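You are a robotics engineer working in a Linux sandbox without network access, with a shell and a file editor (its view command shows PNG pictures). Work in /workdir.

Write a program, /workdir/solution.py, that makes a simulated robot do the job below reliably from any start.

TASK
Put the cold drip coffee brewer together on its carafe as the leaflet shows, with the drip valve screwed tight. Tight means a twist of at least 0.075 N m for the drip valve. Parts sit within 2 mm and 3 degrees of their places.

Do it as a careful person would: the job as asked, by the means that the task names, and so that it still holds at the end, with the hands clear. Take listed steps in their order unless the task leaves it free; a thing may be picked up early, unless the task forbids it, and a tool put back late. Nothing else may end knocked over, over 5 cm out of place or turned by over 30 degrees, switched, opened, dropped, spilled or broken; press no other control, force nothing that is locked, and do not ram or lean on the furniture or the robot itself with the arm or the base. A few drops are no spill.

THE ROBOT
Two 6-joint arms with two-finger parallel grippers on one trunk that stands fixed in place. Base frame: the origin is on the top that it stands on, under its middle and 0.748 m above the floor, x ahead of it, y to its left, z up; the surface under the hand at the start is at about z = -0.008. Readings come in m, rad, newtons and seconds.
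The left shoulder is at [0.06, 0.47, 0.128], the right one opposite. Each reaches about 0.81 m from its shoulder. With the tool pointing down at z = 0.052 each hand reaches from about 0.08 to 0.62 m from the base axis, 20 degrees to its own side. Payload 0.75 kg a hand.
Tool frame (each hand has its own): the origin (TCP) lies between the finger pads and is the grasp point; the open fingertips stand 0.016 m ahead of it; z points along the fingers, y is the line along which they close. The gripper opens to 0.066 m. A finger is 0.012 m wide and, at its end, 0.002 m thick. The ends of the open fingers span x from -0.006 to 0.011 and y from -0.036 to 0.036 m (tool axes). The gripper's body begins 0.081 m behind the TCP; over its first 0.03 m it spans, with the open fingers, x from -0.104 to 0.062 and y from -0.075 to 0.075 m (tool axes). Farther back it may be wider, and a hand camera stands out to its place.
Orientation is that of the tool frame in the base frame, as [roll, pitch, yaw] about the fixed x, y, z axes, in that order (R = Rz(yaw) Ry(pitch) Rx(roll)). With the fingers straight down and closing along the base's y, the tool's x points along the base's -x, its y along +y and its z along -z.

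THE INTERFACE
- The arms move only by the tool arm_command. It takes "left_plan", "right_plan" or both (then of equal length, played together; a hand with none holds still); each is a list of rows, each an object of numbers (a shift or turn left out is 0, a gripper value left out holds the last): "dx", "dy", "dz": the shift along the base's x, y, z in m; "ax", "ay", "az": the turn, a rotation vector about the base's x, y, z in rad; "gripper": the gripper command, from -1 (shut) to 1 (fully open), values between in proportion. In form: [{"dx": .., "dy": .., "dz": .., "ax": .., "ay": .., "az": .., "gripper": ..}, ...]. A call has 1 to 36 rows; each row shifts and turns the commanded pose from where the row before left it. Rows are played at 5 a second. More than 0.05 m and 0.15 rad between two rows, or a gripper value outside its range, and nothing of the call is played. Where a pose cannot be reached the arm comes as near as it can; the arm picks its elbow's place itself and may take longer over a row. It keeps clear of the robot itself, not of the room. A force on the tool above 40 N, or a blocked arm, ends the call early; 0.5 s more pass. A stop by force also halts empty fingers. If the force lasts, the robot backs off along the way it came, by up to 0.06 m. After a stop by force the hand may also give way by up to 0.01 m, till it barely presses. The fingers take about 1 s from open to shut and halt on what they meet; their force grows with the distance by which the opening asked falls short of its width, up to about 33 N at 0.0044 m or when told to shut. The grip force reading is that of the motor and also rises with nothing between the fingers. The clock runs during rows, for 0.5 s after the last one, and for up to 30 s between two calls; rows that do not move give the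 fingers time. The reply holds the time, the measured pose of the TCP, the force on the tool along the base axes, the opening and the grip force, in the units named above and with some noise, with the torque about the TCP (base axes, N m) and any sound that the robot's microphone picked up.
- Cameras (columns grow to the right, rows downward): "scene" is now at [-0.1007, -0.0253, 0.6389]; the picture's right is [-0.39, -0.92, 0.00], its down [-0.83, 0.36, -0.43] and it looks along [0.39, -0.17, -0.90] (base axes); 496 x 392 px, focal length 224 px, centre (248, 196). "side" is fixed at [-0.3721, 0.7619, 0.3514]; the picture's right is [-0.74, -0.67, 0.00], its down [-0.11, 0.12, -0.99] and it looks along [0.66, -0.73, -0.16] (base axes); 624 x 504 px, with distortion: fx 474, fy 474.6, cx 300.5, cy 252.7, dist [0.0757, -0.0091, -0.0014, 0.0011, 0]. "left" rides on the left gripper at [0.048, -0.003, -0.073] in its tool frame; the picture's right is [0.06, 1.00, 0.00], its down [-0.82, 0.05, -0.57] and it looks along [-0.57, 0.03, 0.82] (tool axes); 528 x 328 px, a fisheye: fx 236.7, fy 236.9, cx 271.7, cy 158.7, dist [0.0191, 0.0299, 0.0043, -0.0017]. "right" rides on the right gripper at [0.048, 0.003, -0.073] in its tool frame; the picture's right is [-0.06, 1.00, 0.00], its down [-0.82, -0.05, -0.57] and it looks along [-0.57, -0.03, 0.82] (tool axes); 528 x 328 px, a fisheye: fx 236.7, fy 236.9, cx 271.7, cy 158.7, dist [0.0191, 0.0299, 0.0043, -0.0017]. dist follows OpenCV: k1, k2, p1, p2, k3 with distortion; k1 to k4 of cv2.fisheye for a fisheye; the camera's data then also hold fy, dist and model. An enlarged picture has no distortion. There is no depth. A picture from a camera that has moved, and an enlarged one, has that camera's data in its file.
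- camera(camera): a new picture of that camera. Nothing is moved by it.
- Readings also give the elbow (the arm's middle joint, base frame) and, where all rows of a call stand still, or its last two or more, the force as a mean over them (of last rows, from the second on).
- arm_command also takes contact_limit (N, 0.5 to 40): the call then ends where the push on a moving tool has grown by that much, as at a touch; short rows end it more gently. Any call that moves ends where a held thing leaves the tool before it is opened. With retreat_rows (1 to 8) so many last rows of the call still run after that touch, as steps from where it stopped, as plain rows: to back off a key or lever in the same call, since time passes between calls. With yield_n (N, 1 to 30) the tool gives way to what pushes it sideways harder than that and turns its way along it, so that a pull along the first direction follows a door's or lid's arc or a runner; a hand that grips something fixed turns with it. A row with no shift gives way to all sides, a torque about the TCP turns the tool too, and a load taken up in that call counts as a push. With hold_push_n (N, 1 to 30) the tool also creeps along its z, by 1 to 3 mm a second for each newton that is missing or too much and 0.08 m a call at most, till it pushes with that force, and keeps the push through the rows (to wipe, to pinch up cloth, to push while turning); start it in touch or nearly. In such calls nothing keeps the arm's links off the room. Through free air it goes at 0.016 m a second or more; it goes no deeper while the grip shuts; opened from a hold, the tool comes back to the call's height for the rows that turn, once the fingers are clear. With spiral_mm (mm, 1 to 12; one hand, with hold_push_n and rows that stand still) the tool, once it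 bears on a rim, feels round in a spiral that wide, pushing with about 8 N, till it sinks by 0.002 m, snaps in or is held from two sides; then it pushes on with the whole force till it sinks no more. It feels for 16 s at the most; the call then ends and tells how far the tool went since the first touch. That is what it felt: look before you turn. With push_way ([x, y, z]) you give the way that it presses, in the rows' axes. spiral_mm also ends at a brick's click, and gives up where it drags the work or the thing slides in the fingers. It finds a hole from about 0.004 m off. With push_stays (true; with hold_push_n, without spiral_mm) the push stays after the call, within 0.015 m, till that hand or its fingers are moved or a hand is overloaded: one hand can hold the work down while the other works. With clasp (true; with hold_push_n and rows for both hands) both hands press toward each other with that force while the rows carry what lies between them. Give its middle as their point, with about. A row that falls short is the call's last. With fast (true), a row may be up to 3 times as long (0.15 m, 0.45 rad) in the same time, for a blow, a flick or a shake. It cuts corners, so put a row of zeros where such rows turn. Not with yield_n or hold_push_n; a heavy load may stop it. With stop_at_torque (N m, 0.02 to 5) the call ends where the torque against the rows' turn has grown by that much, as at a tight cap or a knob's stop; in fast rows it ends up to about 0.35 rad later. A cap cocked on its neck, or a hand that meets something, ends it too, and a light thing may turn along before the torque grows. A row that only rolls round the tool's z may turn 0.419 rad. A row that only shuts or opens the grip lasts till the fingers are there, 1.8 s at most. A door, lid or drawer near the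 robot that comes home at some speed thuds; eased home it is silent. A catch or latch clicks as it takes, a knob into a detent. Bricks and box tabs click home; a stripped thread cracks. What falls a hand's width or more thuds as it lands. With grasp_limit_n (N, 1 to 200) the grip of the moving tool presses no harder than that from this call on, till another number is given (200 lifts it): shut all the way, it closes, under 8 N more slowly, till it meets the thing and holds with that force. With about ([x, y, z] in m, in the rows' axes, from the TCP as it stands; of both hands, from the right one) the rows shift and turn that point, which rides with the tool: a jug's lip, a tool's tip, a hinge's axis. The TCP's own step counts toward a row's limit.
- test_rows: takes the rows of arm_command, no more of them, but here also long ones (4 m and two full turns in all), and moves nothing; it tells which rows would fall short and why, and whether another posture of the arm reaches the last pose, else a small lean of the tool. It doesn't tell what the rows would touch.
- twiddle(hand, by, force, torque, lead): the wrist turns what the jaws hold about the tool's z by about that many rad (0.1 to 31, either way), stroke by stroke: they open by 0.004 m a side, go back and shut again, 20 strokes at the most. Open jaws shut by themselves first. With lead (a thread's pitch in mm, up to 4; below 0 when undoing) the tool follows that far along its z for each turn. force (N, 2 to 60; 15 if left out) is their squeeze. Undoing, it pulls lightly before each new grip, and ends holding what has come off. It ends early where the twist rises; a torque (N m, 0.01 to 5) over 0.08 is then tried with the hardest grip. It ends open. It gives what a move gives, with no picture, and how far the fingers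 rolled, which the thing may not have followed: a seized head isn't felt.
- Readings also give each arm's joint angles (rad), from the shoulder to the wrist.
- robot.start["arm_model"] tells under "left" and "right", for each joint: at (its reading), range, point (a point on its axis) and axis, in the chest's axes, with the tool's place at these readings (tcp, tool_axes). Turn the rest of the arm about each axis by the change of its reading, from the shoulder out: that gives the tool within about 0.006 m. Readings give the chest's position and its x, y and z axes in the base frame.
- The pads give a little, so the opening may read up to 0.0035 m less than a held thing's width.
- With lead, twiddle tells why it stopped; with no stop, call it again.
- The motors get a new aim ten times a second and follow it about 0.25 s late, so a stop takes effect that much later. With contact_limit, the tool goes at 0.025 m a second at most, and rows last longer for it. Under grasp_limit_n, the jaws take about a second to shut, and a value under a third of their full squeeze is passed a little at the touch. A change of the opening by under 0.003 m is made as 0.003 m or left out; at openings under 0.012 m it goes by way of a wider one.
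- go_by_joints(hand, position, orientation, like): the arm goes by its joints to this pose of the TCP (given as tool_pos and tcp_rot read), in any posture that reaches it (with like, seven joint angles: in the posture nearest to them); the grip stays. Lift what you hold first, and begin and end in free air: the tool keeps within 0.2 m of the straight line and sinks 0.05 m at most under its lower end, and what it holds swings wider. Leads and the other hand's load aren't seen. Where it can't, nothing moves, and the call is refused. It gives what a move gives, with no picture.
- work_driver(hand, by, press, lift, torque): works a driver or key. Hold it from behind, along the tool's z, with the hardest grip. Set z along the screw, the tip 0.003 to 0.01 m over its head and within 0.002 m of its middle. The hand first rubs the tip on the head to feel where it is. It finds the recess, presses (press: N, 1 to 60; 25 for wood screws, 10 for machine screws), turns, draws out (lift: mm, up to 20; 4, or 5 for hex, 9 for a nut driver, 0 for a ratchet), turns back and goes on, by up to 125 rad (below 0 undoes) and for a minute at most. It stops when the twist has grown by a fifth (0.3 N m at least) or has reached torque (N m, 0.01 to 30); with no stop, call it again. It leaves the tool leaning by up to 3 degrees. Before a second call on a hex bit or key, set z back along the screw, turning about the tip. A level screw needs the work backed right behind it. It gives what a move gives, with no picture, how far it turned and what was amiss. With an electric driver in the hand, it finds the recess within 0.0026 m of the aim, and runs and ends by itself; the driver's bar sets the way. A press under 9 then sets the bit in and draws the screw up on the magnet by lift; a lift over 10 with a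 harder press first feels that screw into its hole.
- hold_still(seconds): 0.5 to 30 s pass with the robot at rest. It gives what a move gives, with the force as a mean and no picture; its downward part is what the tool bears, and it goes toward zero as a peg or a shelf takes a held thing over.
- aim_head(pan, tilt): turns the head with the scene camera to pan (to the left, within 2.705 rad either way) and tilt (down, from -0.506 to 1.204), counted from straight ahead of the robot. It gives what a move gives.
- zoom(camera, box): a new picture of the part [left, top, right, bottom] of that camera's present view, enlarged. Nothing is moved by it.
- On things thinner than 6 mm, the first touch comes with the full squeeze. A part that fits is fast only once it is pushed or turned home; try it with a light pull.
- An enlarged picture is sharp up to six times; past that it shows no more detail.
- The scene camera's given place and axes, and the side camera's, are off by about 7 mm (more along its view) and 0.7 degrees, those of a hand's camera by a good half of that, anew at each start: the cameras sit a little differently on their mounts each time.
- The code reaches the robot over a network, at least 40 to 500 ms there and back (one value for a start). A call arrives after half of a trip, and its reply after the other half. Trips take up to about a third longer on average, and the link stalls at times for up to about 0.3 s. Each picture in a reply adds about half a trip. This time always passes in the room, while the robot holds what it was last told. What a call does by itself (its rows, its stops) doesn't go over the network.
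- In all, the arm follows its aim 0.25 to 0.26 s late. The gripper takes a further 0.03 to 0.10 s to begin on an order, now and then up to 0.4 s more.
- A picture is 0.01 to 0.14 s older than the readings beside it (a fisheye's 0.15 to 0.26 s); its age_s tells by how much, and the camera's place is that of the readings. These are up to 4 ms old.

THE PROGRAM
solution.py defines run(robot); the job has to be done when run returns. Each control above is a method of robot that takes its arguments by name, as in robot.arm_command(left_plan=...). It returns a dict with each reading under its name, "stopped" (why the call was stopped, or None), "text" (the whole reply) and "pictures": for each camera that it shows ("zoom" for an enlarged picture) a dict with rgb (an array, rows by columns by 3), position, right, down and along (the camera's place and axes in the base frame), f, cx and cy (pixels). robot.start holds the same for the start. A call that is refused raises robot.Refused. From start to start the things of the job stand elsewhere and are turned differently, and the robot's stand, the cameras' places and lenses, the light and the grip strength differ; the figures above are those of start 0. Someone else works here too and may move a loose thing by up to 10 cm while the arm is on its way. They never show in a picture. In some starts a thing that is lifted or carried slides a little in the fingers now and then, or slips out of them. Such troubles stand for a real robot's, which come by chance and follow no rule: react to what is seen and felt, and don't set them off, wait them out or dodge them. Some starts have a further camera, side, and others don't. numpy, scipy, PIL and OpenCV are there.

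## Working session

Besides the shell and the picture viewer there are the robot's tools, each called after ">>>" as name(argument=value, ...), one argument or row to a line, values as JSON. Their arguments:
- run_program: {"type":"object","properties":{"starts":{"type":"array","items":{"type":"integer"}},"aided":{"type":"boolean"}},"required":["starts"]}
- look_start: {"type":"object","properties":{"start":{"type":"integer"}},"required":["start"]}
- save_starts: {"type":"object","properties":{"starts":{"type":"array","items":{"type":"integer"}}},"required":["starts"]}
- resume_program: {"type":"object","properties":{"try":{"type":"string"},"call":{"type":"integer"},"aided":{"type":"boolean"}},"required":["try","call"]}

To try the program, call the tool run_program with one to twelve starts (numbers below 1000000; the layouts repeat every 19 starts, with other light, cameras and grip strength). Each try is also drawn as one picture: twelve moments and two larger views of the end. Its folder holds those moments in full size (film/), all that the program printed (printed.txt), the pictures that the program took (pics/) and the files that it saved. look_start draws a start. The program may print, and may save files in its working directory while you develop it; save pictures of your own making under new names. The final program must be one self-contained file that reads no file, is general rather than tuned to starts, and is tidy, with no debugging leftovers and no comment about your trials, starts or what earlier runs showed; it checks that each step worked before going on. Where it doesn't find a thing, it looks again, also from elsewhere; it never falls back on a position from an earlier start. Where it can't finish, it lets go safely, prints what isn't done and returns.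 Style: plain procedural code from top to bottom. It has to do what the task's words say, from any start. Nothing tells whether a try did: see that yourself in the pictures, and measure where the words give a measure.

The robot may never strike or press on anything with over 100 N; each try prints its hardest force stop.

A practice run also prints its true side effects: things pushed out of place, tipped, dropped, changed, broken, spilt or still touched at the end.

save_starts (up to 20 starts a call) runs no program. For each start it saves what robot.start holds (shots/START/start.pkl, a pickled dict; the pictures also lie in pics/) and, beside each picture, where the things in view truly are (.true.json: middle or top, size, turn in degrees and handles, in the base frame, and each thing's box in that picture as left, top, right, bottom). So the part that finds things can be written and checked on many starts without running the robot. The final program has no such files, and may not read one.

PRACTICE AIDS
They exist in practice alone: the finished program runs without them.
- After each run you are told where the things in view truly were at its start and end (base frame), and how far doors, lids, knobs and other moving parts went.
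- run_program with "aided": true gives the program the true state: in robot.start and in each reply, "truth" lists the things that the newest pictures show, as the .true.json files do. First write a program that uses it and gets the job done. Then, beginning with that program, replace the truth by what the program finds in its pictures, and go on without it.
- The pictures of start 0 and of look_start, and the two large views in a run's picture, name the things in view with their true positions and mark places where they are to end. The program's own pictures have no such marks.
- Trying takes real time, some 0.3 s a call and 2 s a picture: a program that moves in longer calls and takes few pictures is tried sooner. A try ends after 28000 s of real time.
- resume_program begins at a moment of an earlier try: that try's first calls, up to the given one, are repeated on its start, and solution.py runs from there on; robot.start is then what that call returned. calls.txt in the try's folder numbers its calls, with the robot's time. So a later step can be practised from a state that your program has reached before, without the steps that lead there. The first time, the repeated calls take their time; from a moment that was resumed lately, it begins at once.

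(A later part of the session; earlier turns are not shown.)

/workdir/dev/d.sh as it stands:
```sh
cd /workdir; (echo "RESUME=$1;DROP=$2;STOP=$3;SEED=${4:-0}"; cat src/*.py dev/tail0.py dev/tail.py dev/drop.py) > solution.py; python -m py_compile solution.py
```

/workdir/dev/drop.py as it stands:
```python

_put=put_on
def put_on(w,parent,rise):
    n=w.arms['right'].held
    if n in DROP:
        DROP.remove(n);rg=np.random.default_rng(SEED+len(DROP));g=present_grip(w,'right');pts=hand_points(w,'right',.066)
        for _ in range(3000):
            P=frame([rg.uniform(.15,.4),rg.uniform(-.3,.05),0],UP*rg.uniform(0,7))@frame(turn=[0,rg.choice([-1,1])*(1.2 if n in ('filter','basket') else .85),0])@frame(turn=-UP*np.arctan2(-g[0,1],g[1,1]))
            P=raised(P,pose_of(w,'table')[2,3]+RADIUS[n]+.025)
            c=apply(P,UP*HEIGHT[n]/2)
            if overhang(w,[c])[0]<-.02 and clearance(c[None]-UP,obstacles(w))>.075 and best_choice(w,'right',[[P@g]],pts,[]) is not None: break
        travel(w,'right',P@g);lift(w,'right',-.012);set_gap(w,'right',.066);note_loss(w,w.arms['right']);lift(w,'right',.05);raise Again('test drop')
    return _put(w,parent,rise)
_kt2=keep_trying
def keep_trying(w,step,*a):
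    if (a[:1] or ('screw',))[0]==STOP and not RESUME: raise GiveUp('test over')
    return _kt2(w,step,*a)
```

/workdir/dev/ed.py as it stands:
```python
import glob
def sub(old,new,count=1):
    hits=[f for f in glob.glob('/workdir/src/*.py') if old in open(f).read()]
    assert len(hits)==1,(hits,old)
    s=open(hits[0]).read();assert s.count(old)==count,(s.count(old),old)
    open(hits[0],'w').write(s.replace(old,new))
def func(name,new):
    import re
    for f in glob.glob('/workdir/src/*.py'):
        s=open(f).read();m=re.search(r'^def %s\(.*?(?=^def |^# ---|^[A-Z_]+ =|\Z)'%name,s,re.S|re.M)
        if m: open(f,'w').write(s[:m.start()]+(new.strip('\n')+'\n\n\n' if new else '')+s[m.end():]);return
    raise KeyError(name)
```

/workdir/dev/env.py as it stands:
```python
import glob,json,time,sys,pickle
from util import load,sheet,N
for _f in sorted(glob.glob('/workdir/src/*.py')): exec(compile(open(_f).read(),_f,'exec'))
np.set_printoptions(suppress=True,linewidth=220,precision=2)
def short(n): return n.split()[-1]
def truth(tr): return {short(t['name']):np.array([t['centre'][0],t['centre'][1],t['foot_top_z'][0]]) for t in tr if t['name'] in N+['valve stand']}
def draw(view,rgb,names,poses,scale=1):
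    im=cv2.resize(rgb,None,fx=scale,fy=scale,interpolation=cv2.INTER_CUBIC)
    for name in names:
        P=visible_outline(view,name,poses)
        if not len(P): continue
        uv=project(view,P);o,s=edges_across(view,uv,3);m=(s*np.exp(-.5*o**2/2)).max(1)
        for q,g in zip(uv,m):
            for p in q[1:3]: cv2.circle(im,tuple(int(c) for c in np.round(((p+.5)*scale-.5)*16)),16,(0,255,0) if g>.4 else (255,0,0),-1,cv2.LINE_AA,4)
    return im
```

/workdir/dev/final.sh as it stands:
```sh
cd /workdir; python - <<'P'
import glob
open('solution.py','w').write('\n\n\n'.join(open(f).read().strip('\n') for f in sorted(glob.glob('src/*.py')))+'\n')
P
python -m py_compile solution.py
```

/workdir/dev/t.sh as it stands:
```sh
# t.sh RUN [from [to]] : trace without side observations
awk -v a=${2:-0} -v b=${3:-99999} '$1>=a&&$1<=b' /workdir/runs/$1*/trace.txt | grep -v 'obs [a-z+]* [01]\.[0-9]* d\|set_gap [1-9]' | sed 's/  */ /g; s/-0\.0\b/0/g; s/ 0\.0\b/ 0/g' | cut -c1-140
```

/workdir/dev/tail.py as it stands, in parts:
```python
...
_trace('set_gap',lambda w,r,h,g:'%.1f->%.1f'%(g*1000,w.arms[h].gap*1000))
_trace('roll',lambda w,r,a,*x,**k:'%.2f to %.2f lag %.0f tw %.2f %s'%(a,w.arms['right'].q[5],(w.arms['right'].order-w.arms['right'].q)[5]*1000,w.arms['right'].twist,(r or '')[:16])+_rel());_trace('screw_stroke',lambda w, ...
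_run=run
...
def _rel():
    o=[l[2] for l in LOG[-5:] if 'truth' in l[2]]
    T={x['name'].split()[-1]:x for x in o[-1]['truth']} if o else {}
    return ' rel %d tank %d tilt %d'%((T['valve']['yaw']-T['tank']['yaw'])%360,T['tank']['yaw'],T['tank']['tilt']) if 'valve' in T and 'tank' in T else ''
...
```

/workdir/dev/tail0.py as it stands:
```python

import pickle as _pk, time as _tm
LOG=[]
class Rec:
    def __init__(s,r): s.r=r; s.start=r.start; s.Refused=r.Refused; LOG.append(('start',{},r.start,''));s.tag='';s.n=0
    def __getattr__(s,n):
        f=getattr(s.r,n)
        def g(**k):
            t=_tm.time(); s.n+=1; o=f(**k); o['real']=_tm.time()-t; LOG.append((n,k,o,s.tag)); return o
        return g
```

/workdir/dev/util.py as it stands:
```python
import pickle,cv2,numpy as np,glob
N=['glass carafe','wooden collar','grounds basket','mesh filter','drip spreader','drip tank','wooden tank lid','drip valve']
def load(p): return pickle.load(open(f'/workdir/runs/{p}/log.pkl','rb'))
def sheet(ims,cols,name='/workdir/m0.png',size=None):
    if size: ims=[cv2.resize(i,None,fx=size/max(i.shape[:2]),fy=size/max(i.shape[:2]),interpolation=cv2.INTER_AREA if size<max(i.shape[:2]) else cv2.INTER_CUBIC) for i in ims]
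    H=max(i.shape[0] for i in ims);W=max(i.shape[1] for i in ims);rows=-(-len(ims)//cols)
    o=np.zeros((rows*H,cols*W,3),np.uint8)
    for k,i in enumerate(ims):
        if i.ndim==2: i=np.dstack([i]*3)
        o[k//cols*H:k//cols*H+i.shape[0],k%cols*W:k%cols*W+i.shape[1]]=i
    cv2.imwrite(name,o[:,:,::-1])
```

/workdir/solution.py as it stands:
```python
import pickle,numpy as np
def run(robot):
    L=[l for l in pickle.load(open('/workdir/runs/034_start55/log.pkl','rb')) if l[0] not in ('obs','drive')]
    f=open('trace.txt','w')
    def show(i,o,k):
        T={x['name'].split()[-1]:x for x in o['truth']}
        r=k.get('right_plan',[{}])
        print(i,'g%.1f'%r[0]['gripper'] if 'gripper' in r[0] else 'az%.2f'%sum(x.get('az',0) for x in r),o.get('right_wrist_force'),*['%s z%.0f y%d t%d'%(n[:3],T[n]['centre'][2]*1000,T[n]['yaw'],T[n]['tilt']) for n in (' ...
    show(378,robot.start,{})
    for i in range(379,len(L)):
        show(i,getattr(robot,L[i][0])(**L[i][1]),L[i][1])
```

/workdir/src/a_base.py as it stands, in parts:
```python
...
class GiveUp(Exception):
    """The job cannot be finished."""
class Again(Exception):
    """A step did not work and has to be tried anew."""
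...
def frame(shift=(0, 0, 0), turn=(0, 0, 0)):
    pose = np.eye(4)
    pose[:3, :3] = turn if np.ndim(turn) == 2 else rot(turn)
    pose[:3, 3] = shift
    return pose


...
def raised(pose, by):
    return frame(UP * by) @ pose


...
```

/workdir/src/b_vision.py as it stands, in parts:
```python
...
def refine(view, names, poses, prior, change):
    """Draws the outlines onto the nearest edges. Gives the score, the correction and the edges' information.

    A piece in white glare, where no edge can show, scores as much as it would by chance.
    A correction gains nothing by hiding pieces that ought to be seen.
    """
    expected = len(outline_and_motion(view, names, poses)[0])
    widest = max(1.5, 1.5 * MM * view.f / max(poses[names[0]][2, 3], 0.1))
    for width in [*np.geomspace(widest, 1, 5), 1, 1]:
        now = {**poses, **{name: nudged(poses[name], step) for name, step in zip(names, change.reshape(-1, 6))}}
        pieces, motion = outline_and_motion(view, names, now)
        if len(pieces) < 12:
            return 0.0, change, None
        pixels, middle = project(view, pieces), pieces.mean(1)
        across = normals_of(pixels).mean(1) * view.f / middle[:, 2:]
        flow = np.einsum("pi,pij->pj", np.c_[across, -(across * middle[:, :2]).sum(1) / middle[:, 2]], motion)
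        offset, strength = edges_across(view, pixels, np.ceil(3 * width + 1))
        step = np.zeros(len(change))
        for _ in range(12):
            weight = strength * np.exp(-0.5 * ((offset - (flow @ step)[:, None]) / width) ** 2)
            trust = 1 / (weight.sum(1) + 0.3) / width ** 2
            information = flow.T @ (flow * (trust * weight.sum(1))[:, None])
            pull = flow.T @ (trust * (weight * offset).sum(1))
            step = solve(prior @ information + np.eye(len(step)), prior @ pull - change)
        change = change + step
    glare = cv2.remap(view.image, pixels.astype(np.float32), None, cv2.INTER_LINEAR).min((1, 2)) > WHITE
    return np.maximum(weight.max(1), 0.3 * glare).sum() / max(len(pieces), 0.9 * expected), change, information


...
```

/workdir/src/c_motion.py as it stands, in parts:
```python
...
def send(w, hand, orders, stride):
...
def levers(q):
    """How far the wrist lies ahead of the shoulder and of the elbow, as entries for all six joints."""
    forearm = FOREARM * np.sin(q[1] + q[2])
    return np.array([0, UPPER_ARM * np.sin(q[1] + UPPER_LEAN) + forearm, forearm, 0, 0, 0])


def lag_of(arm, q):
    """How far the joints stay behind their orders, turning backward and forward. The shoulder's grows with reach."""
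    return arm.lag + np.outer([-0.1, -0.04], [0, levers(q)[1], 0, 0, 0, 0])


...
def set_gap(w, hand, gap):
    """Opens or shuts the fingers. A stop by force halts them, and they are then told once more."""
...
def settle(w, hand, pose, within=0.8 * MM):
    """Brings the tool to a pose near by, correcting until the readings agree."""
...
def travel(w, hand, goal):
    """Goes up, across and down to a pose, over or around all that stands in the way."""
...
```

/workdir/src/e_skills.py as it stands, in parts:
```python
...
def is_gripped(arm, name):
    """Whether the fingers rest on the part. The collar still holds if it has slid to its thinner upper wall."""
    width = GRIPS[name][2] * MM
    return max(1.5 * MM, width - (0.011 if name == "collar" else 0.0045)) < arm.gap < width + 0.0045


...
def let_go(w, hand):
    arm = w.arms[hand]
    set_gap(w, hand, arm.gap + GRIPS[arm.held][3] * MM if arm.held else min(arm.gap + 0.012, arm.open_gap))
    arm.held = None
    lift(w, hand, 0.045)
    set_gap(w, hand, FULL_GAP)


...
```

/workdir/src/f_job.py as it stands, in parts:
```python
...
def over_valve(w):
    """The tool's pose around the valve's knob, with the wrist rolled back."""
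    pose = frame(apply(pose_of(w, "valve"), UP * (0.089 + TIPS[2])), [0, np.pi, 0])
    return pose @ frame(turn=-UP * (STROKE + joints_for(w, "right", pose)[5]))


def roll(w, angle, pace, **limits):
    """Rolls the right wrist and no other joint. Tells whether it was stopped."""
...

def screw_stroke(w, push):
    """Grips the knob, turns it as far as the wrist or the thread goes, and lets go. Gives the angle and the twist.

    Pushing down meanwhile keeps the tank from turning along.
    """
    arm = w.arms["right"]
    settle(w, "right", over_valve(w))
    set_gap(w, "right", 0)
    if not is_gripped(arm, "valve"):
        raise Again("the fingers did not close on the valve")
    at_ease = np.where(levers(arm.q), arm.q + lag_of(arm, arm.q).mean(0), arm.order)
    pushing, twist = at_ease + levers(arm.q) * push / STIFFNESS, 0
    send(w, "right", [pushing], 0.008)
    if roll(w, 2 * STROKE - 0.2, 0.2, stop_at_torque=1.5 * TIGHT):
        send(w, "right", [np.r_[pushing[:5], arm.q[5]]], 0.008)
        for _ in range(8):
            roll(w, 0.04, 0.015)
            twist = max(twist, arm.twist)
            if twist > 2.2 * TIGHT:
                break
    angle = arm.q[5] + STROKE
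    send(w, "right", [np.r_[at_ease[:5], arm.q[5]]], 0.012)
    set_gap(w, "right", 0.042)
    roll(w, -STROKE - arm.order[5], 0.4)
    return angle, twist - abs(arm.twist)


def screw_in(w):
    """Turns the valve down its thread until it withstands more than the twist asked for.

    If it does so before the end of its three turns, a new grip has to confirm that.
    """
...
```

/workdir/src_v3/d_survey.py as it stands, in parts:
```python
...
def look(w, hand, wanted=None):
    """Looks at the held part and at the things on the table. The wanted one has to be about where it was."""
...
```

>>> resume_program(
  try="034_start55",
  call=378,
  aided=true,
)

```text
start 55: the program ran to its end; ended at 785 s after 44 calls; force stops 0; side effects: none; picture: runs/035_start55/film.png
truly, at the start (base frame, m): glass carafe middle [0.275, 0.007, 0.037], turned -64.0 degrees; wooden collar middle [0.152, 0.163, 0.006], turned 80.0 degrees; grounds basket middle [0.373, 0.121, 0.021], turned 84.0 degrees; mesh filter middle [0.478, 0.141, 0.015], turned -71.0 degrees; drip spreader middle [0.415, -0.007, 0.003], turned -101.0 degrees; drip tank middle [0.27, -0.194, 0.048], turned -162.0 degrees; wooden tank lid middle [0.399, -0.1, 0.008], turned 114.0 degrees; drip valve middle [0.376, -0.216, 0.05], turned 91.0 degrees; valve stand middle [0.377, -0.216, 0.017], turned -89.0 degrees; ball top middle [0.399, 0.274, 0.019], turned 90.0 degrees; small orange button middle [0.31, 0.281, 0.007], turned 90.0 degrees; small black button middle [0.249, 0.282, 0.007], turned 90.0 degrees; small black button middle [0.311, 0.342, 0.007], turned 90.0 degrees; dust washer middle [0.4, 0.34, 0.016], turned 90.0 degrees; brewer leaflet middle [0.618,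 -0.132, 0.127], turned -88.0 degrees; small orange button middle [0.25, 0.343, 0.007], turned 90.0 degrees
truly, at the end (base frame, m): glass carafe middle [0.131, -0.137, 0.037], turned -54.0 degrees; wooden collar middle [0.132, -0.137, 0.083], turned -33.0 degrees; grounds basket middle [0.132, -0.137, 0.072], turned -19.0 degrees; mesh filter middle [0.132, -0.136, 0.069], turned -117.0 degrees; drip spreader middle [0.132, -0.136, 0.101], turned -61.0 degrees; drip tank middle [0.133, -0.136, 0.139], turned -135.0 degrees; wooden tank lid middle [0.133, -0.136, 0.198], turned 62.0 degrees; drip valve middle [0.133, -0.136, 0.178], turned 39.0 degrees; small black button middle [0.25, 0.404, 0.007], turned 90.0 degrees; small black button middle [0.311, 0.403, 0.007], turned 90.0 degrees; small orange button middle [0.25, 0.343, 0.007], turned 90.0 degrees; small black button middle [0.311, 0.342, 0.007], turned 90.0 degrees; shaft sleeve middle [0.4, 0.398, 0.017], turned 90.0 degrees; arcade stick case middle [0.337, 0.603, 0.04], turned -90.0 degrees; tea set leaflet middle [0.45, -0.613, 0.127], turned -90.0 degrees; small black button middle [0.249, 0.282, 0.007], turned 90.0 degrees
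```

```bash
cd /workdir; cat runs/035_start55/trace.txt | sed 's/\.[0-9]\([],]\)/\1/g; s/, / /g'
```

```text
378 az0.00 [-2 -11 -8] car z37 y-53 t0 col z83 y-32 t0 spr z101 y-71 t0 tan z139 y-132 t0
379 az2.70 [3 13 7] car z37 y-53 t0 col z83 y-32 t0 spr z101 y-71 t0 tan z139 y-132 t0
380 az0.00 None car z37 y-53 t0 col z83 y-32 t0 spr z101 y-71 t0 tan z139 y-132 t0
381 az0.01 [1 13 5] car z37 y-53 t0 col z83 y-32 t0 spr z101 y-71 t0 tan z139 y-132 t0
382 g-1.0 [2 12 4] car z37 y-53 t0 col z83 y-32 t0 spr z101 y-71 t0 tan z139 y-133 t0
383 az-0.00 [2 6 25] car z37 y-53 t0 col z83 y-32 t0 spr z101 y-71 t0 tan z139 y-133 t0
384 az-5.29 [0 4 20] car z37 y-53 t0 col z83 y-32 t0 spr z101 y-71 t0 tan z139 y-133 t0
385 az0.01 [-2 -7 -2] car z37 y-53 t0 col z83 y-32 t0 spr z101 y-71 t0 tan z140 y-133 t0
386 g0.3 [-0 -3 -4] car z37 y-53 t0 col z83 y-32 t0 spr z101 y-71 t0 tan z139 y-133 t0
387 az5.28 [0 -4 -3] car z37 y-53 t0 col z83 y-32 t0 spr z101 y-71 t0 tan z139 y-133 t0
388 az0.00 None car z37 y-53 t0 col z83 y-32 t0 spr z101 y-71 t0 tan z139 y-133 t0
389 az-0.00 [-3 -11 -6] car z37 y-53 t0 col z83 y-32 t0 spr z101 y-71 t0 tan z139 y-133 t0
390 az-0.00 [1 11 2] car z37 y-53 t0 col z83 y-32 t0 spr z101 y-71 t0 tan z139 y-133 t0
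391 g-1.0 [0 5 -0] car z37 y-53 t0 col z83 y-32 t0 spr z101 y-71 t0 tan z139 y-133 t0
392 az0.00 [2 7 25] car z37 y-53 t0 col z83 y-32 t0 spr z101 y-71 t0 tan z139 y-133 t0
393 az-5.29 [0 3 19] car z37 y-53 t0 col z83 y-32 t0 spr z101 y-71 t0 tan z139 y-133 t0
394 az0.01 [-0 -0 -0] car z37 y-53 t0 col z83 y-32 t0 spr z101 y-71 t0 tan z140 y-133 t0
395 g0.3 [-0 0 -2] car z37 y-53 t0 col z83 y-32 t0 spr z101 y-71 t0 tan z139 y-133 t0
396 az5.28 [-0 -0 -2] car z37 y-53 t0 col z83 y-32 t0 spr z101 y-71 t0 tan z139 y-133 t0
397 az0.00 None car z37 y-53 t0 col z83 y-32 t0 spr z101 y-71 t0 tan z139 y-133 t0
398 az0.01 [2 8 2] car z37 y-53 t0 col z83 y-32 t0 spr z101 y-71 t0 tan z139 y-133 t0
399 az0.00 [3 12 5] car z37 y-53 t0 col z83 y-32 t0 spr z101 y-71 t0 tan z139 y-133 t0
400 g-1.0 [3 14 6] car z37 y-53 t0 col z83 y-32 t0 spr z101 y-71 t0 tan z139 y-133 t0
401 az0.00 [4 8 26] car z37 y-53 t0 col z83 y-32 t0 spr z101 y-71 t0 tan z139 y-133 t0
402 az-5.29 [-0 4 19] car z37 y-53 t0 col z83 y-32 t0 spr z101 y-71 t0 tan z139 y-134 t0
403 az0.01 [-1 -6 -3] car z37 y-53 t0 col z83 y-32 t0 spr z101 y-69 t0 tan z139 y-134 t1
404 g0.3 [-0 -3 -6] car z37 y-53 t0 col z83 y-32 t0 spr z101 y-69 t0 tan z139 y-134 t0
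405 az5.28 [-1 -3 -2] car z37 y-53 t0 col z83 y-32 t0 spr z101 y-69 t0 tan z139 y-134 t0
406 az0.00 None car z37 y-53 t0 col z83 y-32 t0 spr z101 y-69 t0 tan z139 y-134 t0
407 az-0.00 [-3 -10 -7] car z37 y-53 t0 col z83 y-32 t0 spr z101 y-69 t0 tan z139 y-134 t0
408 az0.01 [-1 -11 -6] car z37 y-53 t0 col z83 y-32 t0 spr z101 y-69 t0 tan z139 y-134 t0
409 az-0.01 [-2 -7 -4] car z37 y-53 t0 col z83 y-32 t0 spr z101 y-69 t0 tan z139 y-134 t0
410 az-0.00 [-2 -4 -2] car z37 y-53 t0 col z83 y-32 t0 spr z101 y-69 t0 tan z139 y-134 t0
411 g-1.0 [-2 -4 0] car z37 y-53 t0 col z83 y-32 t0 spr z101 y-69 t0 tan z139 y-134 t0
412 az0.00 [2 13 30] car z37 y-53 t0 col z83 y-32 t0 spr z101 y-69 t0 tan z139 y-134 t0
413 az-5.28 [-0 -0 2] car z37 y-54 t0 col z83 y-33 t0 spr z101 y-61 t0 tan z139 y-135 t0
414 az-0.00 [0 13 19] car z37 y-54 t0 col z83 y-33 t0 spr z101 y-61 t0 tan z139 y-134 t0
415 az-0.04 [2 12 19] car z37 y-54 t0 col z83 y-33 t0 spr z101 y-62 t0 tan z139 y-135 t0
416 az0.02 [-0 0 -7] car z37 y-54 t0 col z83 y-33 t0 spr z101 y-61 t0 tan z142 y-135 t0
417 g0.3 [0 5 -1] car z37 y-54 t0 col z83 y-33 t0 spr z101 y-61 t0 tan z139 y-135 t0
418 az3.25 [-1 -6 -6] car z37 y-54 t0 col z83 y-33 t0 spr z101 y-61 t0 tan z139 y-135 t0
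419 az-0.01 [-4 -11 -10] car z37 y-54 t0 col z83 y-33 t0 spr z101 y-61 t0 tan z139 y-135 t0
420 g1.0 [-3 -11 -9] car z37 y-54 t0 col z83 y-33 t0 spr z101 y-61 t0 tan z139 y-135 t0
421 az-2.99 [8 4 7] car z37 y-54 t0 col z83 y-33 t0 spr z101 y-61 t0 tan z139 y-135 t0
422 az-1.11 [6 2 6] car z37 y-54 t0 col z83 y-33 t0 spr z101 y-61 t0 tan z139 y-135 t0
```

```bash
cd /workdir/dev; cat > jolt.py <<'E'
from env import *
import os
for r in sorted(glob.glob('/workdir/runs/%s*'%sys.argv[1])):
    A=load(os.path.basename(r));off=([l[1]['call'] for l in A if l[0]=='resume']+[0])[0]
    L=[l for l in A if l[0] not in ('obs','drive','resume')]
    st=[int(l.split()[0])-off for l in open(r+'/trace.txt') if 'STEP' in l and ("'tank'" in l or off)]
    out=r[-7:];last=None
    for i in range(st[0],len(L)):
        o,k=L[i][2],L[i][1];T={x['name'].split()[-1]:x for x in o['truth']}
        if not all(n in T for n in('spreader','collar','tank')): continue
        s=np.array([T['spreader']['yaw']-T['collar']['yaw'],T['collar']['yaw'],T['tank']['yaw']-T['collar']['yaw'],(T['tank']['centre'][2]-T['collar']['centre'][2])*1000])
        if last is not None:
            d=(s-last+180)%360-180;rows=k.get('right_plan',[{}])
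            kind='g%.1f'%rows[0]['gripper'] if 'gripper' in rows[0] else 'az%.1f dz%.0f'%(sum(x.get('az',0) for x in rows),1000*sum(x.get('dz',0) for x in rows))
            if abs(d[0])>=3: out+=' | %s%s spr %d col %d tank %d'%(kind,'STOP'*bool(o.get('stopped')),*d[:3])
            elif 57.5<s[3]<62 and d[3]>1.5 and i>len(L)-60: out+=' | lift %d'%d[3]
        last=s
    print(out)
E
python jolt.py 024
```

```text
start14 | lift 3
start15 | lift 3 | lift 3 | lift 3
start16 | az-5.3 dz0 spr 33 col 0 tank -1 | lift 2
start17 | lift 4
start18
start19 | az0.0 dz-2 spr -4 col 0 tank -1 | az0.0 dz-0 spr -3 col 0 tank 0 | lift 4
start20 | lift 2
start21 | lift 1 | lift 2
start22 | lift 2
start23 | az0.0 dz11 spr 6 col 0 tank 0 | az-0.0 dz-30 spr 3 col 0 tank 0 | lift 3
start27
```

```bash
cd /workdir/dev; cat > j2.py <<'E'
from env import *
L=[l for l in load(sys.argv[1]) if l[0] not in ('obs','drive','resume')]
for i in range(len(L))[int(sys.argv[2]):int(sys.argv[3]) or None]:
    o,k=L[i][2],L[i][1];T={x['name'].split()[-1]:x for x in o['truth']};r=k.get('right_plan',[{}])
    if o.get('right_finger_gap',1)<.03: print(i,'g%.1f'%r[0]['gripper'] if 'gripper' in r[0] else 'az%.2f dz%.0f'%(sum(x.get('az',0) for x in r),1000*sum(x.get('dz',0) for x in r)),'S'*bool(o['stopped']),*np.array(o['right_wrist_force'],int),'z%.1f'%(o['right_tool_pos'][2]*1000),'tq%.2f'%o['right_wrist_torque'][2],*['%s %d'%(n[:2],T[n]['yaw']) for n in ('basket','filter','spreader','tank','valve') if n in T],'tz',int(T['tank']['centre'][2]*1000),T['tank']['tilt'])
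E
python j2.py 024_start16 -50 0
```

```text
431 az-0.00 dz-2  5 7 6 z240.5 tq0.04 ba 38 fi -18 sp 66 ta -12 va 32 tz 144 0
432 az-0.00 dz-2  5 7 5 z237.6 tq0.02 ba 38 fi -17 sp 66 ta -12 va 32 tz 144 0
433 az-0.00 dz-1  4 7 6 z237.3 tq0.00 ba 38 fi -17 sp 66 ta -12 va 32 tz 144 0
444 g-1.0  3 6 2 z237.5 tq-0.03 ba 38 fi -17 sp 66 ta -12 va 32 tz 144 0
445 az-0.00 dz-15  4 7 26 z235.3 tq0.01 ba 38 fi -17 sp 66 ta -12 va 32 tz 144 0
446 az-5.29 dz0  1 3 15 z234.3 tq0.07 ba 36 fi -38 sp 99 ta -13 va 89 tz 144 0
447 az0.00 dz14  -2 -3 -1 z235.2 tq0.00 ba 36 fi -38 sp 99 ta -13 va 89 tz 144 0
452 g-1.0  -1 -3 0 z237.4 tq-0.03 ba 36 fi -38 sp 99 ta -13 va 89 tz 144 0
453 az-0.00 dz-13  6 7 25 z236.0 tq0.02 ba 36 fi -38 sp 99 ta -13 va 89 tz 144 0
454 az-5.29 dz0  5 4 20 z234.7 tq0.07 ba 36 fi -39 sp 99 ta -14 va 146 tz 144 0
455 az0.00 dz14  -2 -2 -1 z234.8 tq-0.03 ba 36 fi -39 sp 99 ta -14 va 146 tz 144 0
460 g-1.0  1 4 0 z238.8 tq-0.05 ba 36 fi -39 sp 99 ta -14 va 146 tz 144 0
461 az0.00 dz-18  5 6 27 z236.7 tq-0.03 ba 36 fi -39 sp 99 ta -14 va 146 tz 144 0
462 az-5.29 dz0  0 3 20 z236.0 tq0.09 ba 36 fi -39 sp 99 ta -14 va -157 tz 144 0
463 az0.00 dz14  -1 -1 0 z236.2 tq-0.02 ba 36 fi -39 sp 99 ta -14 va -157 tz 144 0
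468 g-1.0  0 0 5 z237.1 tq-0.01 ba 36 fi -39 sp 99 ta -14 va -157 tz 144 0
469 az0.00 dz-9  5 6 26 z234.9 tq0.03 ba 36 fi -39 sp 99 ta -14 va -158 tz 144 0
470 az-5.29 dz0 S 1 2 5 z232.7 tq0.00 ba 32 fi -43 sp 95 ta -142 va -97 tz 144 0
471 az-0.00 dz-6  2 1 15 z232.7 tq0.06 ba 32 fi -43 sp 95 ta -142 va -97 tz 144 0
472 az-0.04 dz0  3 3 14 z232.7 tq0.17 ba 32 fi -43 sp 95 ta -143 va -99 tz 144 0
473 az0.02 dz14  -1 0 -6 z235.2 tq-0.04 ba 32 fi -43 sp 95 ta -143 va -99 tz 146 0
```

```bash
cd /workdir; grep "STEP ('screw" runs/024_start16/trace.txt; cat > dev/x2.py <<'E'

def _st():
    T={x['name'].split()[-1]:x for x in [l for l in LOG if 'truth' in l[2]][-1][2]['truth']}
    return np.array([T[n]['yaw'] if n in T else 0 for n in ('spreader','filter','basket','collar','carafe','tank','valve')]+[T['tank']['centre'][2]*1000,T['spreader']['centre'][2]*1000])
def stroke(w,push,sign,pace,f):
    arm=w.arms['right'];out='%+d push %d pace %.2f'%(sign,push,pace);s=[_st()];z0=s[0][7]
    def rec(tag):
        nonlocal out
        s.append(_st());d=(s[-1]-s[-2]+180)%360-180;j=abs(d[0]-d[2])+abs(d[1]-d[2])
        out+=' %s F%d'%(tag,arm.push)+(' J%d'%j if j>2 else '')+(' tank%d'%d[5] if abs(d[5])>2 else '')+(' car%d'%d[4] if abs(d[4])>1 else '')+(' up%d'%(s[-1][7]-z0) if s[-1][7]-z0>1.5 else '')
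    look(w,'right','carafe')
    if abs(arm.order[5]+sign*STROKE)>.3: roll(w,-sign*STROKE-arm.order[5],.4)
    settle(w,'right',over_valve(w)@frame(turn=UP*STROKE*(1-sign)))
    set_gap(w,'right',0);rec('g')
    at_ease=np.where(levers(arm.q),arm.q+lag_of(arm,arm.q).mean(0),arm.order)
    send(w,'right',[at_ease+levers(arm.q)*push/STIFFNESS],.008);rec('p')
    st=roll(w,sign*(2*STROKE-.2),pace,**({'stop_at_torque':1.5*TIGHT} if sign>0 else {}));rec('STOP' if st else 'r');out+=' tw%.2f'%arm.twist
    send(w,'right',[np.r_[(at_ease+levers(arm.q)*2/STIFFNESS)[:5],arm.q[5]]],.012);rec('e')
    set_gap(w,'right',.042);rec('o')
    print(out,file=f,flush=True)
def screw_in(w):
    f=open('x.txt','w');w.arms['right'].open_gap=w.arms['left'].open_gap=.066
    travel(w,'right',raised(over_valve(w),.03))
    for a in PLAN: stroke(w,*a,f)
screw_in.__name__='g'
E
cat > dev/x.sh <<'E'
cd /workdir; (echo "RESUME=('$1',('g',));PLAN=$2"; cat src/*.py dev/tail0.py dev/tail.py dev/x2.py) > solution.py; python -m py_compile solution.py
E
grep "STEP ('g" runs/024_start16/trace.txt; sh dev/x.sh 034_start55 "[(p,s,.2) for p in (4,12,7) for s in (1,1,1,-1,-1,-1)]+[(4,1,.2)]*3+[(p,s,v if s>0 else .2) for p,v in ((12,.2),(12,.07),(9,.07),(12,.2),(12,.07),(9,.07)) for s in (1,1,-1)]"
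```

```text
 438  STEP ('g',)
```

>>> resume_program(
  try="034_start55",
  call=378,
  aided=true,
)

```text
start 55: the program ran to its end; ended at 4733 s after 1854 calls; force stops 0; side effects: none; picture: runs/036_start55/film.png
truly, at the start (base frame, m): glass carafe middle [0.275, 0.007, 0.037], turned -64.0 degrees; wooden collar middle [0.152, 0.163, 0.006], turned 80.0 degrees; grounds basket middle [0.373, 0.121, 0.021], turned 84.0 degrees; mesh filter middle [0.478, 0.141, 0.015], turned -71.0 degrees; drip spreader middle [0.415, -0.007, 0.003], turned -101.0 degrees; drip tank middle [0.27, -0.194, 0.048], turned -162.0 degrees; wooden tank lid middle [0.399, -0.1, 0.008], turned 114.0 degrees; drip valve middle [0.376, -0.216, 0.05], turned 91.0 degrees; valve stand middle [0.377, -0.216, 0.017], turned -89.0 degrees; ball top middle [0.399, 0.274, 0.019], turned 90.0 degrees; small orange button middle [0.31, 0.281, 0.007], turned 90.0 degrees; small black button middle [0.249, 0.282, 0.007], turned 90.0 degrees; small black button middle [0.311, 0.342, 0.007], turned 90.0 degrees; dust washer middle [0.4, 0.34, 0.016], turned 90.0 degrees; brewer leaflet middle [0.618, -0.132, 0.127], turned -88.0 degrees; small orange button middle [0.25, 0.343, 0.007], turned 90.0 degrees
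truly, at the end (base frame, m): glass carafe middle [0.137, -0.178, 0.037], turned -165.0 degrees; wooden collar middle [0.137, -0.179, 0.083], turned 108.0 degrees; grounds basket middle [0.137, -0.179, 0.072], turned 108.0 degrees; drip spreader middle [0.138, -0.18, 0.101], turned 61.0 degrees; drip tank middle [0.137, -0.18, 0.139], turned 33.0 degrees; wooden tank lid middle [0.137, -0.18, 0.198], turned -114.0 degrees; drip valve middle [0.137, -0.18, 0.179], turned -175.0 degrees; small black button middle [0.25, 0.404, 0.007], turned 90.0 degrees; small black button middle [0.311, 0.403, 0.007], turned 90.0 degrees; small orange button middle [0.25, 0.343, 0.007], turned 90.0 degrees; tea set leaflet middle [0.45, -0.613, 0.127], turned -90.0 degrees; small black button middle [0.311, 0.342, 0.007], turned 90.0 degrees; arcade stick case middle [0.337, 0.603, 0.04], turned -90.0 degrees; shaft sleeve middle [0.4, 0.398, 0.017], turned 90.0 degrees; small black button middle [0.249, 0.282, 0.007], turned 90.0 degrees; dust washer middle [0.4, 0.34, 0.016], turned 90.0 degrees
Not done: screw the valve tight (the rows must be a list of 1 to 36 entries).
real 7738 s, calls 7322 s
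```

```bash
cd /workdir; cat runs/036_start55/x.txt | sed 's/push //; s/pace 0//'
```

```text
+1 4 .20 g F0 p F14 r F10 tank-10 tw0.09 e F0 o F-2
+1 4 .20 g F0 p F16 STOP F4 J6 tank64 car-4 tw-0.03 e F-4 o F-4
+1 4 .20 g F3 p F4 r F12 J10 tank61 car-3 tw0.14 e F5 o F4
-1 4 .20 g F0 p F7 r F11 tank-165 tw-0.13 e F6 o F5
-1 4 .20 g F0 p F9 r F12 J3 tank4 car2 tw-0.08 e F11 o F5
-1 4 .20 g F4 p F7 r F14 J3 tank5 car3 tw-0.06 e F7 o F5
+1 12 .20 g F3 p F30 r F20 tw0.06 e F0 o F-1
+1 12 .20 g F0 p F29 r F24 tw0.06 e F0 o F-1
+1 12 .20 g F4 p F30 STOP F2 tw-0.18 e F8 o F3
-1 12 .20 g F0 p F16 r F16 tw-0.08 e F-1 o F-5
-1 12 .20 g F6 p F30 r F14 tw-0.06 e F-3 o F-5
-1 12 .20 g F0 p F30 r F16 tw-0.06 e F0 o F-6
+1 7 .20 g F-1 p F18 r F11 tw0.05 e F0 o F-1
+1 7 .20 g F4 p F13 r F8 tw0.04 e F0 o F-7
+1 7 .20 g F0 p F21 r F11 J9 tank-10 car-6 tw0.14 e F0 o F-5
-1 7 .20 g F0 p F23 r F11 tw-0.07 e F0 o F-5
-1 7 .20 g F4 p F18 r F7 tw-0.10 e F0 o F0
-1 7 .20 g F6 p F22 r F14 tw-0.04 e F0 o F0
+1 4 .20 g F0 p F16 r F4 tw0.05 e F0 o F-3
+1 4 .20 g F0 p F13 r F7 tank-4 tw0.04 e F0 o F-2
+1 4 .20 g F0 p F3 r F0 J4 tank-6 car-2 tw0.11 e F0 o F-1
+1 12 .20 g F0 p F30 STOP F1 J3 car-3 tw-0.11 e F4 o F0
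+1 12 .20 g F0 p F29 STOP F6 J8 tank-12 car-6 tw-0.14 e F0 o F-3
-1 12 .20 g F-1 p F29 r F25 tw-0.07 e F4 o F0
```

```bash
cd /workdir/dev; python - <<'E'
from ed import *
func('screw_stroke','''
def screw_stroke(w, push):
    """Grips the knob, turns it as far as the wrist or the thread goes, and lets go. Gives the angle and the twist.

    Pushing down meanwhile keeps the tank from turning along. A little push stays to the end, so as not to lift it.
    """
    arm = w.arms["right"]
    settle(w, "right", over_valve(w))
    set_gap(w, "right", 0)
    if not is_gripped(arm, "valve"):
        raise Again("the fingers did not close on the valve")
    at_ease, twist = np.where(levers(arm.q), arm.q + lag_of(arm, arm.q).mean(0), arm.order), 0

    def push_with(newtons):
        order = at_ease + levers(arm.q) * newtons / STIFFNESS
        send(w, "right", [np.r_[order[:5], arm.q[5]]], 0.006)

    push_with(push)
    if roll(w, 2 * STROKE - 0.2, 0.16, stop_at_torque=TIGHT):
        push_with(push)
        for _ in range(8):
            roll(w, 0.04, 0.015)
            twist = max(twist, arm.twist)
            if twist > 2.2 * TIGHT:
                break
    angle = arm.q[5] + STROKE
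    push_with(2.5)
    set_gap(w, "right", 0.042)
    roll(w, -STROKE - arm.order[5], 0.4)
    return angle, twist - abs(arm.twist)
''')
sub('''    for _ in range(8):
        look(w, "right", "carafe")''','''    for _ in range(12):
        look(w, "right", "carafe")''')
E
sh t.sh 034_start53 62 74 | cut -c1-112| sed 's/   */ /g' | grep -v "obs \(lid\|tank\|spreader\|stand\|filter\|cara\)"; grep -m2 -A0 "search\|obs basket 0" <(sed -n '/did not close/,$p' ../runs/034_start53/trace.txt) | cut -c1-110; python -c "print(int(5.3/.16)+2)"
```

```text
 62 travel [342 -76 105][0.5 0.7 2.5][0.2 -0.1 0.2] n=1
 63 obs basket 0.88 0.87 d [-0.6 0.1 0.8] on table [339.2 -79.5 0.1] ax [0.1 0]
 64 settle [-0.6 -1.6 1.7][0.2 -0.2 0.2] n=1
 65 obs basket 0.87 0.87 d [-0.2 -0.2 0.1] on table [339.1 -79.4 0.1] ax [0.1 0]
 67 settle [0.1 -0.4 -1.4][0 0 -0.1] n=2
 72 lower [0.3 0.5 -1.1][0.0 0.1 0] n=5
 73 set_gap 0->52.5 n=1
 73 !! Again('the fingers did not close on the basket where they should')
 73 back_off
  94    obs basket 0.81 d [0.1 -0.5 0.1] on table [339.4 -79.8 0.1] ax [0.1 -0.0]
35
```

```bash
cd /workdir/dev; python - <<'E'
from ed import *
sub('def screw_stroke(w, push):','def screw_stroke(w, push, enough):')
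sub('''            if twist > 2.2 * TIGHT:''','''            if twist > enough:''')
sub('''    return angle, twist - abs(arm.twist)''','''    return angle, twist''')
func('screw_in','''
def screw_in(w):
    """Turns the valve down its thread until it withstands more than the twist asked for.

    If it does so before the end of its three turns, a new grip has to confirm that.
    The wrist's own friction, read after rolling back with open fingers, does not count as twist.
    """
    travel(w, "right", raised(over_valve(w), 0.03))
    turned, friction, was_tight = 0, 0.04, False
    for _ in range(12):
        look(w, "right", "carafe")
        angle, twist = screw_stroke(w, 12 if turned < 19 else 15, friction + 1.6 * TIGHT)
        turned, friction = turned + angle, max(abs(w.arms["right"].twist), 0.04)
        tight = twist > friction + 1.3 * TIGHT
        if tight and (turned > 17 or (was_tight and angle < 1)):
            return let_go(w, "right")
        was_tight = tight
    raise GiveUp("the valve does not get tight")
''')
E
sed -i "s/_trace('screw_stroke',lambda w,r,p:/_trace('screw_stroke',lambda w,r,*p:/" tail.py; sh d.sh "('034_start55',('g',))" "[]" None
```

```text
(no output)
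```

>>> resume_program(
  try="034_start55",
  call=378,
  aided=true,
)

```text
start 55: the program ran to its end; ended at 800 s after 42 calls; force stops 0; side effects: none; picture: runs/037_start55/film.png
truly, at the start (base frame, m): glass carafe middle [0.275, 0.007, 0.037], turned -64.0 degrees; wooden collar middle [0.152, 0.163, 0.006], turned 80.0 degrees; grounds basket middle [0.373, 0.121, 0.021], turned 84.0 degrees; mesh filter middle [0.478, 0.141, 0.015], turned -71.0 degrees; drip spreader middle [0.415, -0.007, 0.003], turned -101.0 degrees; drip tank middle [0.27, -0.194, 0.048], turned -162.0 degrees; wooden tank lid middle [0.399, -0.1, 0.008], turned 114.0 degrees; drip valve middle [0.376, -0.216, 0.05], turned 91.0 degrees; valve stand middle [0.377, -0.216, 0.017], turned -89.0 degrees; ball top middle [0.399, 0.274, 0.019], turned 90.0 degrees; small orange button middle [0.31, 0.281, 0.007], turned 90.0 degrees; small black button middle [0.249, 0.282, 0.007], turned 90.0 degrees; small black button middle [0.311, 0.342, 0.007], turned 90.0 degrees; dust washer middle [0.4, 0.34, 0.016], turned 90.0 degrees; brewer leaflet middle [0.618, -0.132, 0.127], turned -88.0 degrees; small orange button middle [0.25, 0.343, 0.007], turned 90.0 degrees
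truly, at the end (base frame, m): glass carafe middle [0.131, -0.137, 0.037], turned -53.0 degrees; wooden collar middle [0.131, -0.138, 0.083], turned -32.0 degrees; grounds basket middle [0.131, -0.138, 0.072], turned -17.0 degrees; mesh filter middle [0.132, -0.138, 0.069], turned -112.0 degrees; drip spreader middle [0.131, -0.138, 0.101], turned -71.0 degrees; drip tank middle [0.131, -0.138, 0.139], turned -133.0 degrees; wooden tank lid middle [0.131, -0.138, 0.198], turned 64.0 degrees; drip valve middle [0.131, -0.138, 0.178], turned 47.0 degrees; small black button middle [0.25, 0.404, 0.007], turned 90.0 degrees; small black button middle [0.311, 0.403, 0.007], turned 90.0 degrees; small orange button middle [0.25, 0.343, 0.007], turned 90.0 degrees; small black button middle [0.311, 0.342, 0.007], turned 90.0 degrees; shaft sleeve middle [0.4, 0.398, 0.017], turned 90.0 degrees; arcade stick case middle [0.337, 0.603, 0.04], turned -90.0 degrees; tea set leaflet middle [0.45, -0.613, 0.127], turned -90.0 degrees; small black button middle [0.249, 0.282, 0.007], turned 90.0 degrees
The brewer is put together and its valve is tight.
real 218 s, calls 208 s
```

```bash
cd /workdir/dev; python j2.py 037_start55 1 0 | tail -12
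```

```text
16 az-5.29 dz0  0 6 22 z229.8 tq0.07 ba -16 fi -112 sp -70 ta -133 va 157 tz 139 0
17 az0.01 dz16  -2 -11 -2 z229.8 tq-0.03 ba -16 fi -112 sp -70 ta -133 va 157 tz 139 0
22 g-1.0  3 9 2 z230.7 tq-0.08 ba -16 fi -112 sp -70 ta -133 va 157 tz 139 0
23 az-0.01 dz-24  3 9 30 z230.7 tq0.03 ba -16 fi -112 sp -70 ta -133 va 157 tz 139 0
24 az-5.29 dz0  1 1 18 z228.7 tq0.07 ba -17 fi -112 sp -71 ta -133 va -146 tz 139 0
25 az0.01 dz16  -1 -2 0 z228.7 tq-0.02 ba -17 fi -112 sp -71 ta -133 va -146 tz 139 1
31 g-1.0  2 12 4 z231.5 tq0.01 ba -17 fi -112 sp -71 ta -133 va -146 tz 139 0
32 az0.01 dz-24  0 7 23 z231.5 tq-0.03 ba -17 fi -112 sp -71 ta -133 va -146 tz 139 0
33 az-5.29 dz0 S 0 1 3 z229.4 tq-0.13 ba -17 fi -112 sp -71 ta -133 va 47 tz 139 0
34 az-0.00 dz-11  0 5 15 z229.5 tq-0.18 ba -17 fi -112 sp -71 ta -133 va 47 tz 139 0
35 az-0.04 dz0  0 5 15 z229.5 tq0.16 ba -17 fi -112 sp -71 ta -133 va 47 tz 139 0
36 az0.02 dz16  -1 -1 0 z229.4 tq-0.04 ba -17 fi -112 sp -71 ta -133 va 47 tz 139 0
```

```bash
cd /workdir; cat > dev/x2.py <<'E'

def screw_in(w):
    f=open('x.txt','w');arm=w.arms['right']
    travel(w,'right',raised(over_valve(w),.03))
    for _ in range(3): look(w,'right','carafe');screw_stroke(w,12,.2)
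    settle(w,'right',over_valve(w));set_gap(w,'right',0)
    at_ease=np.where(levers(arm.q),arm.q+lag_of(arm,arm.q).mean(0),arm.order)
    send(w,'right',[at_ease+levers(arm.q)*13/STIFFNESS],.008)
    roll(w,2.8,.16)
    for a in [.04]*16+[-.04]*14:
        roll(w,a,.015);print('%.2f tw %.2f'%(arm.q[5],arm.twist),*_rel().split()[1:4:2],end=' | ',file=f,flush=True)
    send(w,'right',[np.r_[at_ease[:5],arm.q[5]]],.008);set_gap(w,'right',.042)
    raise GiveUp('test over')
screw_in.__name__='g'
E
sh dev/x.sh 034_start55 0
```

```text
(no output)
```

>>> resume_program(
  try="034_start55",
  call=378,
  aided=true,
)

```text
start 55: the program ran to its end; ended at 830 s after 66 calls; force stops 0; side effects: none; picture: runs/038_start55/film.png
truly, at the start (base frame, m): glass carafe middle [0.275, 0.007, 0.037], turned -64.0 degrees; wooden collar middle [0.152, 0.163, 0.006], turned 80.0 degrees; grounds basket middle [0.373, 0.121, 0.021], turned 84.0 degrees; mesh filter middle [0.478, 0.141, 0.015], turned -71.0 degrees; drip spreader middle [0.415, -0.007, 0.003], turned -101.0 degrees; drip tank middle [0.27, -0.194, 0.048], turned -162.0 degrees; wooden tank lid middle [0.399, -0.1, 0.008], turned 114.0 degrees; drip valve middle [0.376, -0.216, 0.05], turned 91.0 degrees; valve stand middle [0.377, -0.216, 0.017], turned -89.0 degrees; ball top middle [0.399, 0.274, 0.019], turned 90.0 degrees; small orange button middle [0.31, 0.281, 0.007], turned 90.0 degrees; small black button middle [0.249, 0.282, 0.007], turned 90.0 degrees; small black button middle [0.311, 0.342, 0.007], turned 90.0 degrees; dust washer middle [0.4, 0.34, 0.016], turned 90.0 degrees; brewer leaflet middle [0.618, -0.132, 0.127], turned -88.0 degrees; small orange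 button middle [0.25, 0.343, 0.007], turned 90.0 degrees
truly, at the end (base frame, m): glass carafe middle [0.131, -0.137, 0.037], turned -53.0 degrees; wooden collar middle [0.131, -0.138, 0.083], turned -32.0 degrees; grounds basket middle [0.131, -0.138, 0.072], turned -17.0 degrees; drip spreader middle [0.13, -0.139, 0.101], turned -76.0 degrees; drip tank middle [0.131, -0.138, 0.139], turned -144.0 degrees; wooden tank lid middle [0.131, -0.139, 0.198], turned 53.0 degrees; drip valve middle [0.131, -0.138, 0.178], turned 59.0 degrees; small black button middle [0.25, 0.404, 0.007], turned 90.0 degrees; small black button middle [0.311, 0.403, 0.007], turned 90.0 degrees; small orange button middle [0.25, 0.343, 0.007], turned 90.0 degrees; small black button middle [0.311, 0.342, 0.007], turned 90.0 degrees; shaft sleeve middle [0.4, 0.398, 0.017], turned 90.0 degrees; tea set leaflet middle [0.45, -0.613, 0.127], turned -90.0 degrees; arcade stick case middle [0.337, 0.603, 0.04], turned -90.0 degrees; small black button middle [0.249, 0.282, 0.007], turned 90.0 degrees; dust washer middle [0.4, 0.34, 0.016], turned 90.0 degrees
Not done: screw the valve tight (test over).
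real 356 s, calls 349 s
```

```bash
cd /workdir; sed 's/ tw//g' runs/038_start55/x.txt
```

```text
0.08 0.13 185 -133 | 0.11 0.18 184 -133 | 0.15 0.18 182 -133 | 0.20 0.16 181 -133 | 0.23 0.16 181 -133 | 0.27 0.19 180 -133 | 0.31 0.19 179 -134 | 0.35 0.18 177 -134 | 0.40 0.21 175 -134 | 0.43 0.26 174 -134 | 0.46 0.25 174 -134 | 0.51 0.24 173 -136 | 0.55 0.26 173 -138 | 0.59 0.26 174 -141 | 0.63 0.28 174 -143 | 0.66 0.27 174 -145 | 0.66 -0.17 174 -145 | 0.62 -0.17 176 -145 | 0.58 -0.17 178 -145 | 0.54 -0.18 180 -145 | 0.50 -0.17 183 -145 | 0.46 -0.15 184 -144 | 0.42 -0.13 186 -144 | 0.38 -0.17 189 -144 | 0.34 -0.10 191 -144 | 0.29 -0.08 193 -144 | 0.26 -0.13 195 -144 | 0.21 -0.12 198 -144 | 0.17 -0.08 200 -144 | 0.13 -0.06 202 -144 | 
```

```bash
cd /workdir/dev; python - <<'E'
from ed import *
sub('''    at_ease, twist = np.where(levers(arm.q), arm.q + lag_of(arm, arm.q).mean(0), arm.order), 0
''','''    at_ease = np.where(levers(arm.q), arm.q + lag_of(arm, arm.q).mean(0), arm.order)
''')
sub('''    push_with(push)
    if roll(''','''    push_with(push)
    twists = [0, 0]
    if roll(''')
sub('''        for _ in range(8):
            roll(w, 0.04, 0.015)
            twist = max(twist, arm.twist)
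            if twist > enough:
                break
''','''        while len(twists) < 10 and np.mean(twists[-2:]) < enough:
            roll(w, 0.04, 0.015)
            twists.append(arm.twist)
''')
sub('''    return angle, twist
''','''    return angle, np.mean(twists[-2:])
''')
sub('friction + 1.6 * TIGHT','friction + 2 * TIGHT')
E
cd ..; sh dev/final.sh; awk 'length>120{print FILENAME":"FNR": "length}' solution.py; rm -rf src_v4; cp -r src src_v4; cp solution.py final_v4.py; sed -n '/^def screw_stroke/,/^# ---/p' solution.py | head -36 | tail -22
```

```text
        send(w, "right", [np.r_[order[:5], arm.q[5]]], 0.006)

    push_with(push)
    twists = [0, 0]
    if roll(w, 2 * STROKE - 0.2, 0.16, stop_at_torque=TIGHT):
        push_with(push)
        while len(twists) < 10 and np.mean(twists[-2:]) < enough:
            roll(w, 0.04, 0.015)
            twists.append(arm.twist)
    angle = arm.q[5] + STROKE
    push_with(2.5)
    set_gap(w, "right", 0.042)
    roll(w, -STROKE - arm.order[5], 0.4)
    return angle, np.mean(twists[-2:])


def screw_in(w):
    """Turns the valve down its thread until it withstands more than the twist asked for.

    If it does so before the end of its three turns, a new grip has to confirm that.
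    The wrist's own friction, read after rolling back with open fingers, does not count as twist.
    """
```

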